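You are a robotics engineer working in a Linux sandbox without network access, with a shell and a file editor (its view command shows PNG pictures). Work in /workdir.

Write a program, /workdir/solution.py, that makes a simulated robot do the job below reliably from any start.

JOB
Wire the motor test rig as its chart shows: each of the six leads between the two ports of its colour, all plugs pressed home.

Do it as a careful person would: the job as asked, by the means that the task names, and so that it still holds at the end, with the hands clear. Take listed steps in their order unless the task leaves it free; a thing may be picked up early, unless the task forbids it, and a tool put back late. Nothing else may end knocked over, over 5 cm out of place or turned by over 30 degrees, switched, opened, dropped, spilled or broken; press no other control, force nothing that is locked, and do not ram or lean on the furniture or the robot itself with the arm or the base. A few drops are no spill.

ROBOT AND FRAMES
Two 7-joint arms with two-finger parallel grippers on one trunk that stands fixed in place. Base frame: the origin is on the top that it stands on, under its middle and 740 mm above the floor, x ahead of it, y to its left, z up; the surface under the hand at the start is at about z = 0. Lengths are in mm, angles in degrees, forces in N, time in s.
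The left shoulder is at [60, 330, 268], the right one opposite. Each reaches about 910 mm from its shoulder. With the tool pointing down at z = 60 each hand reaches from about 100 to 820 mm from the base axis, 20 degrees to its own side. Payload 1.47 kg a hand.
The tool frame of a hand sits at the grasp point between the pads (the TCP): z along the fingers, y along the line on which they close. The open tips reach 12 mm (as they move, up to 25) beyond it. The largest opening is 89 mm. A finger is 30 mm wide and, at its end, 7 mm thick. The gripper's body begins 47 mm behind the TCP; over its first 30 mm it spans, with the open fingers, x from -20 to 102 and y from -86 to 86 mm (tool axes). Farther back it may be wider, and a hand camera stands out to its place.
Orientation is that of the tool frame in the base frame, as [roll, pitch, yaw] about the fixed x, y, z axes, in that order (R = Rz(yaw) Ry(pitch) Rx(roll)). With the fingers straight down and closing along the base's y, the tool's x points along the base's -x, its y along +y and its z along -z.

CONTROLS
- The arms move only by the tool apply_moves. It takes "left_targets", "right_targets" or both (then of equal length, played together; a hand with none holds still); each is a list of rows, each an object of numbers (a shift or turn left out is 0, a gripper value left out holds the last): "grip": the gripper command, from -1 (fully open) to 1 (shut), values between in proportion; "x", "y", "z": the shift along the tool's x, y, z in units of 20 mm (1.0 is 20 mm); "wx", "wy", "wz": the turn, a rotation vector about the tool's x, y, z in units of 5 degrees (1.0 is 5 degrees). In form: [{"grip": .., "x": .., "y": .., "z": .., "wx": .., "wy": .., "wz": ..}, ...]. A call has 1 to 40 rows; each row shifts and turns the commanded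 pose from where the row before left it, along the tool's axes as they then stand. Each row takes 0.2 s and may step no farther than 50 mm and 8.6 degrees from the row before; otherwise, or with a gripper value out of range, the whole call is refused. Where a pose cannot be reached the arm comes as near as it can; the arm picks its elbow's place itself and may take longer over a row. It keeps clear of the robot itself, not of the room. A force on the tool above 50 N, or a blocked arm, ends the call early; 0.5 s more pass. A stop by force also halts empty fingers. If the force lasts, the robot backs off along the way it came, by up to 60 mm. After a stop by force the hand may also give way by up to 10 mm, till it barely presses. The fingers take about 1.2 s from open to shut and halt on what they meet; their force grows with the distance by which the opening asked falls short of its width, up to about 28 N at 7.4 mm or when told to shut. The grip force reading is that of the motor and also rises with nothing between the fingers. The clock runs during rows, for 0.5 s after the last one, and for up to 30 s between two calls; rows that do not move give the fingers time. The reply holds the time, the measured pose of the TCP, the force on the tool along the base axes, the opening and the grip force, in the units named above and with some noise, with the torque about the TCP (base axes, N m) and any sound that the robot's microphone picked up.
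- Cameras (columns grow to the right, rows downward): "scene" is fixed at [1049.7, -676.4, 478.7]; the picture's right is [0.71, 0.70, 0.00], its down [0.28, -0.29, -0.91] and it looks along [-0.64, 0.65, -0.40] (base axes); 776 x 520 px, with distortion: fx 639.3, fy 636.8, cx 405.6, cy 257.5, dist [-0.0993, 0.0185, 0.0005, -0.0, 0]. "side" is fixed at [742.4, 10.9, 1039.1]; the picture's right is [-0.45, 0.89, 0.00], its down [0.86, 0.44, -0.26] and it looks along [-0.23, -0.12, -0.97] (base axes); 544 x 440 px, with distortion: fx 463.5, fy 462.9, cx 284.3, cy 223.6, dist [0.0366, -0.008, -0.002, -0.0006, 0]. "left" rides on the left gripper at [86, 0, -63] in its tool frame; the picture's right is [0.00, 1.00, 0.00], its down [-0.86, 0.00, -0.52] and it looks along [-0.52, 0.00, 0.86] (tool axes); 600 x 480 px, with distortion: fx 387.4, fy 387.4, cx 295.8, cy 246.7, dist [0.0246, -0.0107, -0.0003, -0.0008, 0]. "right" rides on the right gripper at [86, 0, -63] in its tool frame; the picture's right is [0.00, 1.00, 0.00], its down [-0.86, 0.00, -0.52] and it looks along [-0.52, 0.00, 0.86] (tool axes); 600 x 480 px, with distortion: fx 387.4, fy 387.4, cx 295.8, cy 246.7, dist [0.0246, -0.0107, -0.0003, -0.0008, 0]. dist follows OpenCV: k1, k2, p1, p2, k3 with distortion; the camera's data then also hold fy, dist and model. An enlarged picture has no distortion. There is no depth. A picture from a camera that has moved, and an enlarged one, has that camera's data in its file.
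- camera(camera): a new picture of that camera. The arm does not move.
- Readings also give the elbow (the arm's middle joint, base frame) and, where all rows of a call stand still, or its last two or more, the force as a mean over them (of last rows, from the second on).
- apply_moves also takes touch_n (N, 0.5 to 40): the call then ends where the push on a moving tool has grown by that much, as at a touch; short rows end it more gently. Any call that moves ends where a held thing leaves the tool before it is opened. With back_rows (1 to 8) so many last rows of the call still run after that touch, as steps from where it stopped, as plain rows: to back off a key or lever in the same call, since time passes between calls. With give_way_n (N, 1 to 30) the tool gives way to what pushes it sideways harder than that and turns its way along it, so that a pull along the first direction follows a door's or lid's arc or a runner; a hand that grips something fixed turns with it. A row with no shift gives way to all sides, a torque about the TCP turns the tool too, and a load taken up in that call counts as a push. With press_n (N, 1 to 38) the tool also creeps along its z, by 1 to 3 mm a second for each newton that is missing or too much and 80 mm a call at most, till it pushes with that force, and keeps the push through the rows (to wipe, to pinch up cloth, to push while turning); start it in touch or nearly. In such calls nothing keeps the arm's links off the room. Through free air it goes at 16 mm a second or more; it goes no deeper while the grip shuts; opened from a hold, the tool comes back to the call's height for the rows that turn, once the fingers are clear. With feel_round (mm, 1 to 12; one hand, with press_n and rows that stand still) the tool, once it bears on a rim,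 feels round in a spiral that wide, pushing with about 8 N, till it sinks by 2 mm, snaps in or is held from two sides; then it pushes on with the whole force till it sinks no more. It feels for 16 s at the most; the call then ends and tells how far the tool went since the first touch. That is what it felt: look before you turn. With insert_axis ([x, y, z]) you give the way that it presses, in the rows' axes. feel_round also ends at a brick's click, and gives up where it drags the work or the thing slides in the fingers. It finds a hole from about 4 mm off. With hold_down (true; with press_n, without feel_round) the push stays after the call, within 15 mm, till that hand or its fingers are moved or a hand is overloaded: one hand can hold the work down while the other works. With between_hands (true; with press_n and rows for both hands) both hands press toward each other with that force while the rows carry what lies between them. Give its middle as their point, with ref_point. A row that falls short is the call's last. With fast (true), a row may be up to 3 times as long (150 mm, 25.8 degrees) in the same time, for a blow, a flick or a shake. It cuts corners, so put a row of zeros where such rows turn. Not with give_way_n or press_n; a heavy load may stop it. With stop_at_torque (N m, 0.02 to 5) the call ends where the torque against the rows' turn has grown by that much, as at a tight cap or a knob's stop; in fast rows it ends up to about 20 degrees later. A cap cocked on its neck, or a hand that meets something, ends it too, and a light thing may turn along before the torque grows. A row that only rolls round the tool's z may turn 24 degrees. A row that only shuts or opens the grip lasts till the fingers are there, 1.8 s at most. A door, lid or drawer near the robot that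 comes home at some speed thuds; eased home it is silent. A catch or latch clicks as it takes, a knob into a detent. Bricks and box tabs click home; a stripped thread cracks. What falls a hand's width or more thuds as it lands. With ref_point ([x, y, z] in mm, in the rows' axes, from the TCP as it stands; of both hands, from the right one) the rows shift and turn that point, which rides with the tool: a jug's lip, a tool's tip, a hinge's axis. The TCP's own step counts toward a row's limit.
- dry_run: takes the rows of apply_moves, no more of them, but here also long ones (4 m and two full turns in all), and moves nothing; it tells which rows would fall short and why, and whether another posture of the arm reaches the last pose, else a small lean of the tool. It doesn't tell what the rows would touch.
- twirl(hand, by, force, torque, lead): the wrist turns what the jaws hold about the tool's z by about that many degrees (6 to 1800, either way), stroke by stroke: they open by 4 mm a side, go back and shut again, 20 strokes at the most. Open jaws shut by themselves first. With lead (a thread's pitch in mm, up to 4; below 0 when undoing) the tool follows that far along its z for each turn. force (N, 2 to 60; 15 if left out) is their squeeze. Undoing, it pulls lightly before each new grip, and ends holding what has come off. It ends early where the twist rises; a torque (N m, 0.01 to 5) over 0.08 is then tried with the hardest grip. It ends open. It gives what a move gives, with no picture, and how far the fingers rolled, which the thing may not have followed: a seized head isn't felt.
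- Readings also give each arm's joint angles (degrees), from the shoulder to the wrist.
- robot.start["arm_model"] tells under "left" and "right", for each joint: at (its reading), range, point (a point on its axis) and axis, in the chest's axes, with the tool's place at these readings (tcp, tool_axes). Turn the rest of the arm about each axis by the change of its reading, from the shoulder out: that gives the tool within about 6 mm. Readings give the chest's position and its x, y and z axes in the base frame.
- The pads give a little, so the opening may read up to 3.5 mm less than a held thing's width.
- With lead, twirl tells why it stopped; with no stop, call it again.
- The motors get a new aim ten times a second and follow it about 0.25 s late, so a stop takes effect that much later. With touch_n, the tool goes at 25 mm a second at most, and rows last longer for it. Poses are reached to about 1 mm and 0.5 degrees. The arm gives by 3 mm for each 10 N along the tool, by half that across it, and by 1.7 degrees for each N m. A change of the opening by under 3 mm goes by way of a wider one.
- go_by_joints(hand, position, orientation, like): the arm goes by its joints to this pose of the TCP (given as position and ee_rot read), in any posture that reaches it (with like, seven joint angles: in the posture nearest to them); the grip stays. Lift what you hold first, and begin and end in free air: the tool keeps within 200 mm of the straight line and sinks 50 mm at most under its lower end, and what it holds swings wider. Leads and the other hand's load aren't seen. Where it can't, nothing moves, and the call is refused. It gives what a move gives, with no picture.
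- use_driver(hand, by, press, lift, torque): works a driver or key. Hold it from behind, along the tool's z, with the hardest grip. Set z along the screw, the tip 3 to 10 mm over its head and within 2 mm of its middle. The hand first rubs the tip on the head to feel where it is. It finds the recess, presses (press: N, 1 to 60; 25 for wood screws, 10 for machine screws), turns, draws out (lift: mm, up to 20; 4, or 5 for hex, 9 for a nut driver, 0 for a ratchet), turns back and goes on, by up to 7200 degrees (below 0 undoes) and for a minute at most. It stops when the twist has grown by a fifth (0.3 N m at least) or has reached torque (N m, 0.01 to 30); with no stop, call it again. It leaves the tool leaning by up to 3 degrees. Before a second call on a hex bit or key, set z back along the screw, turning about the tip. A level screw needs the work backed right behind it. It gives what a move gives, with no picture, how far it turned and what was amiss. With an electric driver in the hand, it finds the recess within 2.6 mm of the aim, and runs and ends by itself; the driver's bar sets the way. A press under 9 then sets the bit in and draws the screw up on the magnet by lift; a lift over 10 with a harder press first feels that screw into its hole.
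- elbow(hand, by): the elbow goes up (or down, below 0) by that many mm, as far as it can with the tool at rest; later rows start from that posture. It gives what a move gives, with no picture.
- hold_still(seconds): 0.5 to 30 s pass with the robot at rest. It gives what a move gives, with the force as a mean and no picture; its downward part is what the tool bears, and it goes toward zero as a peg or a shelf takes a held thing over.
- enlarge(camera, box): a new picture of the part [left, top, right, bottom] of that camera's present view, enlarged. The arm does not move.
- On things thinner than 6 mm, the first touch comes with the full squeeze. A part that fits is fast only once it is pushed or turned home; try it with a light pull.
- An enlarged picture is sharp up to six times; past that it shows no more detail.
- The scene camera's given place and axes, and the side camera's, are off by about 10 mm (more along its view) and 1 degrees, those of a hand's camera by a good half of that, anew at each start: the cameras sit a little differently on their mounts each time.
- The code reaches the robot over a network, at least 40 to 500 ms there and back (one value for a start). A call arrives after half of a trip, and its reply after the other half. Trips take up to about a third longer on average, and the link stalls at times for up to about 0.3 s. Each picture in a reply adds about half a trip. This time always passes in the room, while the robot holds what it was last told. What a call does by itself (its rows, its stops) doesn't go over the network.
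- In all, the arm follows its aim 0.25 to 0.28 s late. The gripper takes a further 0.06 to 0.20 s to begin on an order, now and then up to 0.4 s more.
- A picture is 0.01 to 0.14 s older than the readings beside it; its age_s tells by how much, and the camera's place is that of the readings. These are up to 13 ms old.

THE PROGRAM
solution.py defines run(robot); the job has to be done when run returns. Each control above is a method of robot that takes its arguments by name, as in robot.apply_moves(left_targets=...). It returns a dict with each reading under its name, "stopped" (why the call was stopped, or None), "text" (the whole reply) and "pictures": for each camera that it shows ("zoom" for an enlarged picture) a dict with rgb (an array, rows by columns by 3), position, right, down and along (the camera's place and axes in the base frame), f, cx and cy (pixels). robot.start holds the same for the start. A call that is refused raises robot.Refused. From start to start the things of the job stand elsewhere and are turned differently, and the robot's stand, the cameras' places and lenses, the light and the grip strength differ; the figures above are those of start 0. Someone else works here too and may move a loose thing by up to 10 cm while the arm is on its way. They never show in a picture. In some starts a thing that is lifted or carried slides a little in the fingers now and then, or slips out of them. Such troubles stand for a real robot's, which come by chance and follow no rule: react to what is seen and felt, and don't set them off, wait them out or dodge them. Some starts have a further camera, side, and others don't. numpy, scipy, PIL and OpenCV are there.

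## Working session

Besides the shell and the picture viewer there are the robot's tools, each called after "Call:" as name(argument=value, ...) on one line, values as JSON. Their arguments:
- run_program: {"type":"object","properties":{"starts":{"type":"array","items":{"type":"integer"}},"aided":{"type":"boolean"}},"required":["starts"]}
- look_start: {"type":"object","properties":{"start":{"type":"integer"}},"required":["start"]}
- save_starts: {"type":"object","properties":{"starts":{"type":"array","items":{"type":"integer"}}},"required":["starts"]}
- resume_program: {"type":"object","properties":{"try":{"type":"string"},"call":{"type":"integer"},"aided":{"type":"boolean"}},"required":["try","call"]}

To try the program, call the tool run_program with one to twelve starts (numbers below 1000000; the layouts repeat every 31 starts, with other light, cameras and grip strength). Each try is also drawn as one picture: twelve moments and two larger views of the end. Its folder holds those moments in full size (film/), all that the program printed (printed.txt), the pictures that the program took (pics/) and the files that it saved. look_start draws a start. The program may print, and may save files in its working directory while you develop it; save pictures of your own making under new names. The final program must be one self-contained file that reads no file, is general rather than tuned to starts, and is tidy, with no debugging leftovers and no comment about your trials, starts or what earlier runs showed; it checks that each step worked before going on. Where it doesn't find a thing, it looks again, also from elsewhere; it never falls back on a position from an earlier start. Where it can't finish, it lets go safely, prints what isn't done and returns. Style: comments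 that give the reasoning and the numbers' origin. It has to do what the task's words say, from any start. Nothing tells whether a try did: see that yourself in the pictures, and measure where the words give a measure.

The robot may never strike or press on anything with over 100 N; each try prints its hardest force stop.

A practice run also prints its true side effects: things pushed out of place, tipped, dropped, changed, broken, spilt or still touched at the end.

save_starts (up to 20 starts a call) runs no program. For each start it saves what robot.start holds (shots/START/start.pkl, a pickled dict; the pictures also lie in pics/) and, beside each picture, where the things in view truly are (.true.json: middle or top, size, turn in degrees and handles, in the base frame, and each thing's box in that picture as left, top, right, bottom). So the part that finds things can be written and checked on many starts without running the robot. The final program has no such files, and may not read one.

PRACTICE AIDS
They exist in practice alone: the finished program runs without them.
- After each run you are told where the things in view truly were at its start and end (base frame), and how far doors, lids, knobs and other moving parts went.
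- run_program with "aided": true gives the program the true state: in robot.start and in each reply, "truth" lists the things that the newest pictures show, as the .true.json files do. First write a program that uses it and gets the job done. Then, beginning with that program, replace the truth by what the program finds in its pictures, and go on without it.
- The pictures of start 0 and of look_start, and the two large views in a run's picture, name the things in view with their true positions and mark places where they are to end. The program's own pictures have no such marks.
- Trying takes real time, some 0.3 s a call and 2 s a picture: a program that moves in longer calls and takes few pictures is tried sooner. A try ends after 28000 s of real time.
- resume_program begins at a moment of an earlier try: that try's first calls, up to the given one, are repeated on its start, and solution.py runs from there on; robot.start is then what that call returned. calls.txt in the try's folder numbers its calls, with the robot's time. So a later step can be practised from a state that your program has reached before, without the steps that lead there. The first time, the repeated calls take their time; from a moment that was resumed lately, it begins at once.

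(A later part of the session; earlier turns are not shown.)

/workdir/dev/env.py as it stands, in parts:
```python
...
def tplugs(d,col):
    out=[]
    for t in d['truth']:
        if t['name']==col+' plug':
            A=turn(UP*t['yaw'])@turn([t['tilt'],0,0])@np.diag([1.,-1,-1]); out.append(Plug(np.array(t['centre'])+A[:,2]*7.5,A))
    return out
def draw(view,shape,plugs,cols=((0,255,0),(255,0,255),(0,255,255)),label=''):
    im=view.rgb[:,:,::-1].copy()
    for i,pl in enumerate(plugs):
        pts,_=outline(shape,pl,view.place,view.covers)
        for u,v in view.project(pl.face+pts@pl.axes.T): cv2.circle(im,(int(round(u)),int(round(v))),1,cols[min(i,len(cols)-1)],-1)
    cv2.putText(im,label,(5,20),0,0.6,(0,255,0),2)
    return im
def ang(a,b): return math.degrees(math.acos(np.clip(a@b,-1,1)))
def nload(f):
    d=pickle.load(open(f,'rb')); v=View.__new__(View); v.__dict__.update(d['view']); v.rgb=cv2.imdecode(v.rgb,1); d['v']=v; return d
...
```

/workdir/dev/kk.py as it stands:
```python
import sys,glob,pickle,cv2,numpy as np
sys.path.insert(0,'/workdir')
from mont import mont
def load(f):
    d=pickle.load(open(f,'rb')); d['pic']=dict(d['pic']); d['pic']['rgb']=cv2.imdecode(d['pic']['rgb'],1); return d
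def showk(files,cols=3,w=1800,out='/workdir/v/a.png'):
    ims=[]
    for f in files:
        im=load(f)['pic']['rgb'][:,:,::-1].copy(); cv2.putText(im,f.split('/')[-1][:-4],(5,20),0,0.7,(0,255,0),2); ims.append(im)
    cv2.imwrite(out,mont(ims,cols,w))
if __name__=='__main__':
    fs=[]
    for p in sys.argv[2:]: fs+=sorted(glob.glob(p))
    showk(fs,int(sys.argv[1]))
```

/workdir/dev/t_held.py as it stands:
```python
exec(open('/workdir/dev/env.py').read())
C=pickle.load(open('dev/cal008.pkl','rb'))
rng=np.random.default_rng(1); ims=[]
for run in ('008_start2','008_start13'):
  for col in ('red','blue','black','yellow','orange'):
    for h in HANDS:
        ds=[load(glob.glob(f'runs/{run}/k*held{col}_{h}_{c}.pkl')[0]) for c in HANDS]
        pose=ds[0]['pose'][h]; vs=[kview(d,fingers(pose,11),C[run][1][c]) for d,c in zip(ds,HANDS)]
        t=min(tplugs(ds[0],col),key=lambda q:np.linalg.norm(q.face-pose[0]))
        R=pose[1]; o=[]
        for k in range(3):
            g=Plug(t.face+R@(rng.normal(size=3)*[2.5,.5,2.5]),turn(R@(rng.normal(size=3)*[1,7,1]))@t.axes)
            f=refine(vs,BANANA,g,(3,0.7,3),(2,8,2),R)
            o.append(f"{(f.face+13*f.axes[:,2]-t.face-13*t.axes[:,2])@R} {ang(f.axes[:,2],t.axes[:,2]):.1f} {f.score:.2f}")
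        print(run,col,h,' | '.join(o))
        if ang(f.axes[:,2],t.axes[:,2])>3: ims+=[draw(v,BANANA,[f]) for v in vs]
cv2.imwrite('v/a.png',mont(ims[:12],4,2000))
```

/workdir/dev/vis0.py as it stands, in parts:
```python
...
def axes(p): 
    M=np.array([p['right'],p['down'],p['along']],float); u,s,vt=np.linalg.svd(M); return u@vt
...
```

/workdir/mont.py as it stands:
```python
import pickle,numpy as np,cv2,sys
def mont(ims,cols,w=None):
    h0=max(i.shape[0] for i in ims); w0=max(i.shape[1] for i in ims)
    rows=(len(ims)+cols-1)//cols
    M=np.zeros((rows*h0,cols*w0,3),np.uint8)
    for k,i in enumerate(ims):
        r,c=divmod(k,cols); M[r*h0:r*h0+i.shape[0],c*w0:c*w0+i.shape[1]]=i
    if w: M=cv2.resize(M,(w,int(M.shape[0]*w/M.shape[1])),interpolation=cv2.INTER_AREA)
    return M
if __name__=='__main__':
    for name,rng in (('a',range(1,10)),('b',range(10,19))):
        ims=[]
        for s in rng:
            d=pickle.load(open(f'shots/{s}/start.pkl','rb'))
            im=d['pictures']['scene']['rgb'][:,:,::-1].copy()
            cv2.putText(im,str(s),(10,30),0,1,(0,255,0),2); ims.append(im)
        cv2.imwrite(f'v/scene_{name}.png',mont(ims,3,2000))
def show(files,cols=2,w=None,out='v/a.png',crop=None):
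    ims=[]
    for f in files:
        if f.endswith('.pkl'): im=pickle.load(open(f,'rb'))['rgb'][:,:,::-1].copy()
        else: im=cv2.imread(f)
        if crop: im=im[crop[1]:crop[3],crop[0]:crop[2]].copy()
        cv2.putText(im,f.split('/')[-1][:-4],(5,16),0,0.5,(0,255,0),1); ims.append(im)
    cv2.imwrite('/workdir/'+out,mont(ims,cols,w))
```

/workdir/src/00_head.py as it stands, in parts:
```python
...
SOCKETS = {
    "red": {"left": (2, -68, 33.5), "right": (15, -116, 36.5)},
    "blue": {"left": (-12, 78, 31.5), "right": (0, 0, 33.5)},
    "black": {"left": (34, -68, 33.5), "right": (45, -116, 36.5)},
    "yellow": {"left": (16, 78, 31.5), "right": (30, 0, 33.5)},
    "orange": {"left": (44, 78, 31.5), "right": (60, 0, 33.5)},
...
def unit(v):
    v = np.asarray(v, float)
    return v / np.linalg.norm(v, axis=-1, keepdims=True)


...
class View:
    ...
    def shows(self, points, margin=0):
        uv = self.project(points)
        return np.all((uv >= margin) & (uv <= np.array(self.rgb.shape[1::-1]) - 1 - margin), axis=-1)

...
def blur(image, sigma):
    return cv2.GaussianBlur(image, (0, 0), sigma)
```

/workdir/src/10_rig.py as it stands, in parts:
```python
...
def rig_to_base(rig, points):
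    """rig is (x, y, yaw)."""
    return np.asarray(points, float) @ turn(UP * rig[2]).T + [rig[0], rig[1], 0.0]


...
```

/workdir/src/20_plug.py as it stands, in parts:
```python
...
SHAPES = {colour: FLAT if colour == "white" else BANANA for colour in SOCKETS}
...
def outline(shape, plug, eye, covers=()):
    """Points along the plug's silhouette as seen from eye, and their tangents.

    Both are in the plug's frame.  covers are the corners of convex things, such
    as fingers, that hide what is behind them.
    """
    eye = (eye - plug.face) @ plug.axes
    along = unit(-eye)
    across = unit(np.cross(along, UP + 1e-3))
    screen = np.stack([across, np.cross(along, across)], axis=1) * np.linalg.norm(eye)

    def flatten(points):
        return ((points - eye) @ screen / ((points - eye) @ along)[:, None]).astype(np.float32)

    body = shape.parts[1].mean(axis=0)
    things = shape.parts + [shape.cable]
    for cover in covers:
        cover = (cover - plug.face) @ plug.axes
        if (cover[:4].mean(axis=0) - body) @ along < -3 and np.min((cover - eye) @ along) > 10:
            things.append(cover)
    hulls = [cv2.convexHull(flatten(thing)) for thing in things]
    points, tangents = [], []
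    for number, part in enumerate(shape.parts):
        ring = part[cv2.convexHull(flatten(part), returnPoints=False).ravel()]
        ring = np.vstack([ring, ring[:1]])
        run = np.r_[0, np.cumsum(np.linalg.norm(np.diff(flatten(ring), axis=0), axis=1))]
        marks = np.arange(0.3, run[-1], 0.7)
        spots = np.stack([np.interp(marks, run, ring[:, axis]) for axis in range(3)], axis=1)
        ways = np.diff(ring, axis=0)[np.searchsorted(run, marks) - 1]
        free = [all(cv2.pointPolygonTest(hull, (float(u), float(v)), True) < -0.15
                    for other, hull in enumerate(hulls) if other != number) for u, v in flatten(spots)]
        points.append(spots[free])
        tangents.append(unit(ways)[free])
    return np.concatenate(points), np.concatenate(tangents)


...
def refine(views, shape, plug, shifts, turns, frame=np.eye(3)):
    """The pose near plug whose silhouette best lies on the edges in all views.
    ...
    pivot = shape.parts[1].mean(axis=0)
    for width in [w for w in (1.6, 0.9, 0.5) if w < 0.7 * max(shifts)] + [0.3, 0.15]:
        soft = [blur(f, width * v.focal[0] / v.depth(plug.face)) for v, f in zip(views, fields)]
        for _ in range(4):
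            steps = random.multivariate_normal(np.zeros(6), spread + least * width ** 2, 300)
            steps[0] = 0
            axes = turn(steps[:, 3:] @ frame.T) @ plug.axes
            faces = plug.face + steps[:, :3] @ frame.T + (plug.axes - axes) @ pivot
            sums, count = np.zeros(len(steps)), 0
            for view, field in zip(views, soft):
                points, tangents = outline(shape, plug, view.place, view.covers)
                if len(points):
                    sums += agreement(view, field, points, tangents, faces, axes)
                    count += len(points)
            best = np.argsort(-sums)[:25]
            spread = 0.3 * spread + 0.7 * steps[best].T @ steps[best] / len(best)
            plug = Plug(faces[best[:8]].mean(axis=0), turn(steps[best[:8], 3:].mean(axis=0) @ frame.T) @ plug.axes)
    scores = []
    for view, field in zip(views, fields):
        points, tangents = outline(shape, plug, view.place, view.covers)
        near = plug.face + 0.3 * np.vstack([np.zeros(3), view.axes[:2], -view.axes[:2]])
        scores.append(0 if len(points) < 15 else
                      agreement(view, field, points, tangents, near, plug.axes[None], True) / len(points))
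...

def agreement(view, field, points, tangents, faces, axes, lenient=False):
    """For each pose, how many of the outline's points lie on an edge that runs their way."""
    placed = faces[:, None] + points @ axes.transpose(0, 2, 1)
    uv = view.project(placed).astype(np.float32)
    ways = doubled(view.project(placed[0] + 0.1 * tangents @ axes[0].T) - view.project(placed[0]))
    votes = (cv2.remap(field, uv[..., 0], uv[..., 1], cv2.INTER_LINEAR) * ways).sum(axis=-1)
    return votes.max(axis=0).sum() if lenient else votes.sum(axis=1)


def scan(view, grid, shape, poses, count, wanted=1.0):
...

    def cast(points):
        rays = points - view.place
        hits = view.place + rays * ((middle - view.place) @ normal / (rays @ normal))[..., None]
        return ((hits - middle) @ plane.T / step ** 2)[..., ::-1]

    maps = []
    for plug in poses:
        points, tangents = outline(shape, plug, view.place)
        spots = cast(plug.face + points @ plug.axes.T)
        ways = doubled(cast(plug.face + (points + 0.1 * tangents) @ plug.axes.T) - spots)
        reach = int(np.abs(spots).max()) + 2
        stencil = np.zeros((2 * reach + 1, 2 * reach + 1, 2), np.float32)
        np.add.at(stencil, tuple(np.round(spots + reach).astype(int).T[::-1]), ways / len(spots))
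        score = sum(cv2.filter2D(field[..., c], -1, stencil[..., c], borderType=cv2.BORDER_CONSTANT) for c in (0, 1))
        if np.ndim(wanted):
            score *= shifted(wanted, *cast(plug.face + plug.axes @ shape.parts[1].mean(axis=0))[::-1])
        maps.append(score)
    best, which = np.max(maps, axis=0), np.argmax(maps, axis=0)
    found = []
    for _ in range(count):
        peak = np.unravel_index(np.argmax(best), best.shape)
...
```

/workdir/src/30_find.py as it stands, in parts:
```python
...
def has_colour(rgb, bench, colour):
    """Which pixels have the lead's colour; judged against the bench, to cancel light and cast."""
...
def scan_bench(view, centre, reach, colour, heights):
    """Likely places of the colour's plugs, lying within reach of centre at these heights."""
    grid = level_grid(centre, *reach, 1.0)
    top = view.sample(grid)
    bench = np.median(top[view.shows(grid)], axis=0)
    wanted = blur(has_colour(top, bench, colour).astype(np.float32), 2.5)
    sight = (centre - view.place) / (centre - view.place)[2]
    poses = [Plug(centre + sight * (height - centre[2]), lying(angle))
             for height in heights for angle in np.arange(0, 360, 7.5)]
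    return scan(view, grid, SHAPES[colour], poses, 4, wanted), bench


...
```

```bash
cd /workdir; python - <<'E'
s=open('/workdir/src/20_plug.py').read()
s=s.replace('''    """Points along the plug's silhouette as seen from eye, and their tangents.

    Both are in the plug's frame.  covers are the corners of convex things, such
    as fingers, that hide what is behind them.
    """''','''    """Points along the plug's silhouette as seen from eye, their tangents and weights.

    They are in the plug's frame.  covers are the corners of convex things, such
    as fingers, that hide what is behind them.  Short stretches (tip, shoulders)
    weigh more, since they are what tells a plug from any two parallel lines.
    """''')
s=s.replace("    points, tangents = [], []\n","    points, tangents, stretches = [], [], []\n")
s=s.replace('''        ways = np.diff(ring, axis=0)[np.searchsorted(run, marks) - 1]
''','''        ways = unit(np.diff(ring, axis=0)[np.searchsorted(run, marks) - 1])
''')
s=s.replace('''        tangents.append(unit(ways)[free])
    return np.concatenate(points), np.concatenate(tangents)
''','''        tangents.append(ways[free])
        end = (np.abs(ways[:, 2]) < 0.9) * (1 + (spots[:, 2] > part[:, 2].mean()))
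        stretches.append((6 * number + 2 * end + (spots @ across > 0))[free])
    stretches = np.concatenate(stretches)
    return np.concatenate(points), np.concatenate(tangents), 4 / (np.bincount(stretches)[stretches] + 4.0)
''')
s=s.replace('''            sums, count = np.zeros(len(steps)), 0
            for view, field in zip(views, soft):
                points, tangents = outline(shape, plug, view.place, view.covers)
                if len(points):
                    sums += agreement(view, field, points, tangents, faces, axes)
                    count += len(points)
''','''            sums = np.zeros(len(steps))
            for view, field in zip(views, soft):
                points, tangents, weights = outline(shape, plug, view.place, view.covers)
                if len(points):
                    sums += agreement(view, field, points, tangents, faces, axes) @ np.sqrt(weights)
''')
s=s.replace('''        points, tangents = outline(shape, plug, view.place, view.covers)
        near = plug.face + 0.3 * np.vstack([np.zeros(3), view.axes[:2], -view.axes[:2]])
        scores.append(0 if len(points) < 15 else
                      agreement(view, field, points, tangents, near, plug.axes[None], True) / len(points))
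''','''        points, tangents, weights = outline(shape, plug, view.place, view.covers)
        near = plug.face + 0.3 * np.vstack([np.zeros(3), view.axes[:2], -view.axes[:2]])
        scores.append(0 if len(points) < 15 else np.average(
            agreement(view, field, points, tangents, near, plug.axes[None]).max(axis=0), weights=weights))
''')
s=s.replace('''def agreement(view, field, points, tangents, faces, axes, lenient=False):
    """For each pose, how many of the outline's points lie on an edge that runs their way."""''','''def agreement(view, field, points, tangents, faces, axes):
    """For each pose and outline point: 1 on an edge that runs its way, -1 on one across it."""''')
s=s.replace('''    votes = (cv2.remap(field, uv[..., 0], uv[..., 1], cv2.INTER_LINEAR) * ways).sum(axis=-1)
    return votes.max(axis=0).sum() if lenient else votes.sum(axis=1)
''','''    return (cv2.remap(field, uv[..., 0], uv[..., 1], cv2.INTER_LINEAR) * ways).sum(axis=-1)
''')
s=s.replace("        points, tangents = outline(shape, plug, view.place)\n","        points, tangents, weights = outline(shape, plug, view.place)\n")
s=s.replace("ways / len(spots))","ways * (weights / weights.sum())[:, None])")
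open('/workdir/src/20_plug.py','w').write(s)
s=open('/workdir/src/30_find.py').read()
s=s.replace('''    wanted = blur(has_colour(top, bench, colour).astype(np.float32), 2.5)
''','''    coloured = has_colour(top, bench, colour).astype(np.float32)
    # A plug is a small patch of its colour, unlike the motor or the model car; only white is like the bench.
    wanted = blur(coloured, 2.5) * (1 if colour == "white" else np.clip(2.5 - 2.5 * blur(coloured, 9), 0, 1))
''')
open('/workdir/src/30_find.py','w').write(s)
s=open('/workdir/dev/env.py').read()
s=s.replace("pts,_=outline","pts,_,_=outline")
open('/workdir/dev/env.py','w').write(s)
E
cat > dev/t_tab.py <<'E'
exec(open('/workdir/dev/env.py').read())
ims=[]; S={}
for run in sorted(glob.glob('runs/009_*')):
    if not os.path.exists(run+'/rig.pkl'): continue
    rig=pickle.load(open(run+'/rig.pkl','rb'))
    for f in sorted(glob.glob(run+'/k*_run_*.pkl'))[::2]:
        d=nload(f); v=d['v']; h=d['hand']; c=rig_to_base(rig,[20,275 if h=='left' else -325,6]); o=[]
        for col in SOCKETS:
            C,bench=scan_bench(v,c,(150,130),col,[6])
            T=[t for t in tplugs(d,col) if v.shows(t.face,25)]; s=[]
            for i,k in enumerate(C):
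                if k.score<0.12: continue
                g=refine([v],SHAPES[col],k,(1.5,2,2),(4,4,8),k.axes)
                good=any(np.linalg.norm((g.face-t.face)[:2])<6 and ang(g.axes[:,2],t.axes[:,2])<25 for t in T)
                if col=='white' and h=='right': o.append(f'{k.score:.2f}/{g.score:.2f}')
                else: S.setdefault((col,good,i==0),[]).append((k.score,g.score))
        if o: print(run[9:],o)
for k in sorted(S): a=np.array(S[k]); print(k,len(a),'scan',np.percentile(a[:,0],[0,20,50,80,100]),'fit',np.percentile(a[:,1],[0,20,50,80,100]))
E
python dev/t_tab.py; python dev/t_held.py | cut -c1-150
```

```text
start11 ['0.46/0.86', '0.32/0.35', '0.32/0.58', '0.31/0.41']
start16 ['0.47/0.83', '0.32/0.53', '0.31/0.52', '0.30/0.31']
start18 ['0.50/0.81', '0.31/0.49', '0.30/0.51', '0.29/0.53']
start20 ['0.37/0.56', '0.34/0.45', '0.34/0.58', '0.30/0.23']
start23 ['0.54/0.76', '0.49/0.86', '0.31/0.46', '0.28/0.46']
start24 ['0.49/0.85', '0.47/0.74', '0.31/0.49', '0.30/0.31']
start25 ['0.41/0.83', '0.37/0.74', '0.30/0.45', '0.30/0.38']
start29 ['0.49/0.86', '0.30/0.38', '0.30/0.55', '0.26/0.45']
start4 ['0.43/0.76', '0.41/0.86', '0.30/0.36', '0.30/0.55']
start8 ['0.45/0.83', '0.30/0.53', '0.30/0.31', '0.29/0.43']
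start9 ['0.45/0.86', '0.32/0.40', '0.31/0.49', '0.27/0.49']
('black', False, False) 61 scan [0.29 0.31 0.33 0.37 0.46] fit [0.09 0.34 0.42 0.62 0.83]
('black', False, True) 11 scan [0.33 0.34 0.36 0.38 0.4 ] fit [0.37 0.39 0.4  0.44 0.48]
('black', True, False) 5 scan [0.33 0.33 0.33 0.36 0.41] fit [0.73 0.78 0.8  0.81 0.81]
('black', True, True) 11 scan [0.4  0.49 0.56 0.57 0.58] fit [0.72 0.78 0.79 0.81 0.82]
('blue', False, False) 65 scan [0.13 0.15 0.18 0.36 0.52] fit [0.07 0.22 0.32 0.58 0.83]
('blue', False, True) 11 scan [0.16 0.17 0.17 0.18 0.19] fit [0.17 0.22 0.26 0.3  0.31]
('blue', True, False) 1 scan [0.3 0.3 0.3 0.3 0.3] fit [0.82 0.82 0.82 0.82 0.82]
('blue', True, True) 11 scan [0.51 0.58 0.62 0.65 0.68] fit [0.73 0.79 0.81 0.84 0.87]
('orange', False, False) 32 scan [0.27 0.31 0.4  0.45 0.6 ] fit [0.39 0.5  0.57 0.6  0.84]
('orange', True, False) 1 scan [0.29 0.29 0.29 0.29 0.29] fit [0.83 0.83 0.83 0.83 0.83]
('orange', True, True) 11 scan [0.53 0.58 0.62 0.64 0.67] fit [0.82 0.83 0.83 0.84 0.85]
('red', False, False) 63 scan [0.28 0.3  0.31 0.4  0.5 ] fit [0.26 0.44 0.47 0.61 0.82]
('red', False, True) 11 scan [0.3  0.31 0.31 0.32 0.33] fit [0.42 0.43 0.44 0.49 0.51]
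('red', True, False) 3 scan [0.32 0.32 0.33 0.33 0.34] fit [0.8  0.8  0.8  0.82 0.83]
('red', True, True) 11 scan [0.5  0.52 0.55 0.57 0.6 ] fit [0.67 0.75 0.79 0.82 0.83]
('white', False, False) 33 scan [0.26 0.26 0.27 0.28 0.3 ] fit [0.25 0.39 0.42 0.49 0.54]
('white', False, True) 11 scan [0.27 0.28 0.29 0.3  0.3 ] fit [0.36 0.4  0.47 0.51 0.56]
('yellow', False, False) 35 scan [0.14 0.29 0.32 0.45 0.49] fit [0.41 0.5  0.56 0.61 0.83]
('yellow', False, True) 3 scan [0.13 0.15 0.19 0.31 0.39] fit [0.42 0.5  0.61 0.61 0.61]
('yellow', True, True) 10 scan [0.56 0.58 0.6  0.62 0.64] fit [0.72 0.74 0.79 0.81 0.83]
008_start2 red left [0.35 1.06 1.78] 2.4 0.52 | [0.31 1.04 1.79] 2.3 0.52 | [0.33 0.99 1.8 ] 2.2 0.52
008_start2 red right [-1.46 -0.24  1.87] 9.4 0.51 | [-1.41 -0.19  1.84] 9.2 0.51 | [-1.42 -0.3   1.86] 9.3 0.52
008_start2 blue left [0.24 0.74 1.27] 0.9 0.57 | [0.22 0.78 1.26] 1.0 0.56 | [0.27 0.73 1.25] 0.8 0.56
008_start2 blue right [1.56 1.   0.07] 0.9 0.59 | [1.58 0.89 0.11] 1.3 0.61 | [1.56 0.79 0.1 ] 1.4 0.62
008_start2 black left [-0.23  1.49  1.1 ] 1.8 0.60 | [-0.21  1.41  1.2 ] 1.4 0.60 | [-0.24  1.55  1.13] 1.9 0.61
008_start2 black right [-1.26 -0.34  1.08] 8.1 0.62 | [-1.26 -0.35  1.07] 8.1 0.62 | [-1.31 -0.34  1.09] 8.2 0.62
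008_start2 yellow left [-2.17  1.18  1.56] 5.6 0.59 | [-2.2   1.29  1.56] 5.9 0.54 | [-2.15  1.14  1.56] 5.4 0.58
008_start2 yellow right [ 1.46 -0.12  0.32] 0.5 0.67 | [ 1.41 -0.32  0.34] 0.8 0.71 | [ 1.38 -0.18  0.38] 0.7 0.68
008_start2 orange left [-1.41  1.14  1.5 ] 3.5 0.67 | [-1.45  1.12  1.5 ] 3.6 0.66 | [-1.43  1.07  1.5 ] 3.6 0.67
008_start2 orange right [ 1.58 -0.29  0.51] 3.2 0.67 | [ 1.57 -0.45  0.48] 4.0 0.62 | [ 1.57 -0.39  0.47] 3.4 0.66
008_start13 red left [-0.86  0.61  0.21] 3.8 0.47 | [-0.97  0.8   0.35] 4.5 0.49 | [-0.93  0.71  0.28] 4.0 0.48
008_start13 red right [-2.54 -1.41  2.51] 10.2 0.48 | [-2.53 -1.4   2.51] 10.2 0.48 | [-2.52 -1.42  2.48] 10.1 0.48
008_start13 blue left [0.36 0.31 0.02] 1.6 0.52 | [ 0.38  0.22 -0.15] 2.3 0.48 | [ 0.28  0.38 -0.04] 2.4 0.54
008_start13 blue right [0.66 0.73 0.4 ] 0.5 0.31 | [ 0.18 -0.21  0.5 ] 2.2 0.31 | [0.34 0.14 0.46] 1.3 0.35
008_start13 black left [-0.64 -0.11  0.59] 2.2 0.48 | [-0.44 -0.13  0.73] 1.7 0.52 | [-0.78  0.06  0.47] 2.3 0.49
008_start13 black right [-3.17 -0.64  2.21] 11.0 0.51 | [-3.13 -0.64  2.27] 10.6 0.48 | [-3.18 -0.61  2.24] 10.8 0.48
008_start13 yellow left [-0.48 -1.07  1.6 ] 1.3 0.59 | [-1.04 -0.9   0.78] 2.9 0.42 | [-1.09 -0.97  0.75] 3.1 0.41
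008_start13 yellow right [ 0.22 -0.34  0.42] 2.7 0.48 | [ 0.51 -0.4   1.33] 0.5 0.33 | [ 0.58 -0.49  1.03] 1.5 0.34
008_start13 orange left [ 0.06 -0.08  0.84] 0.2 0.57 | [-0.28 -0.26 -0.05] 0.6 0.42 | [-0.27 -0.15 -0.04] 0.6 0.42
008_start13 orange right [-0.51 -0.22  0.55] 1.7 0.47 | [-0.34 -0.24  0.94] 0.6 0.33 | [-0.49 -0.37  1.  ] 1.1 0.36
```

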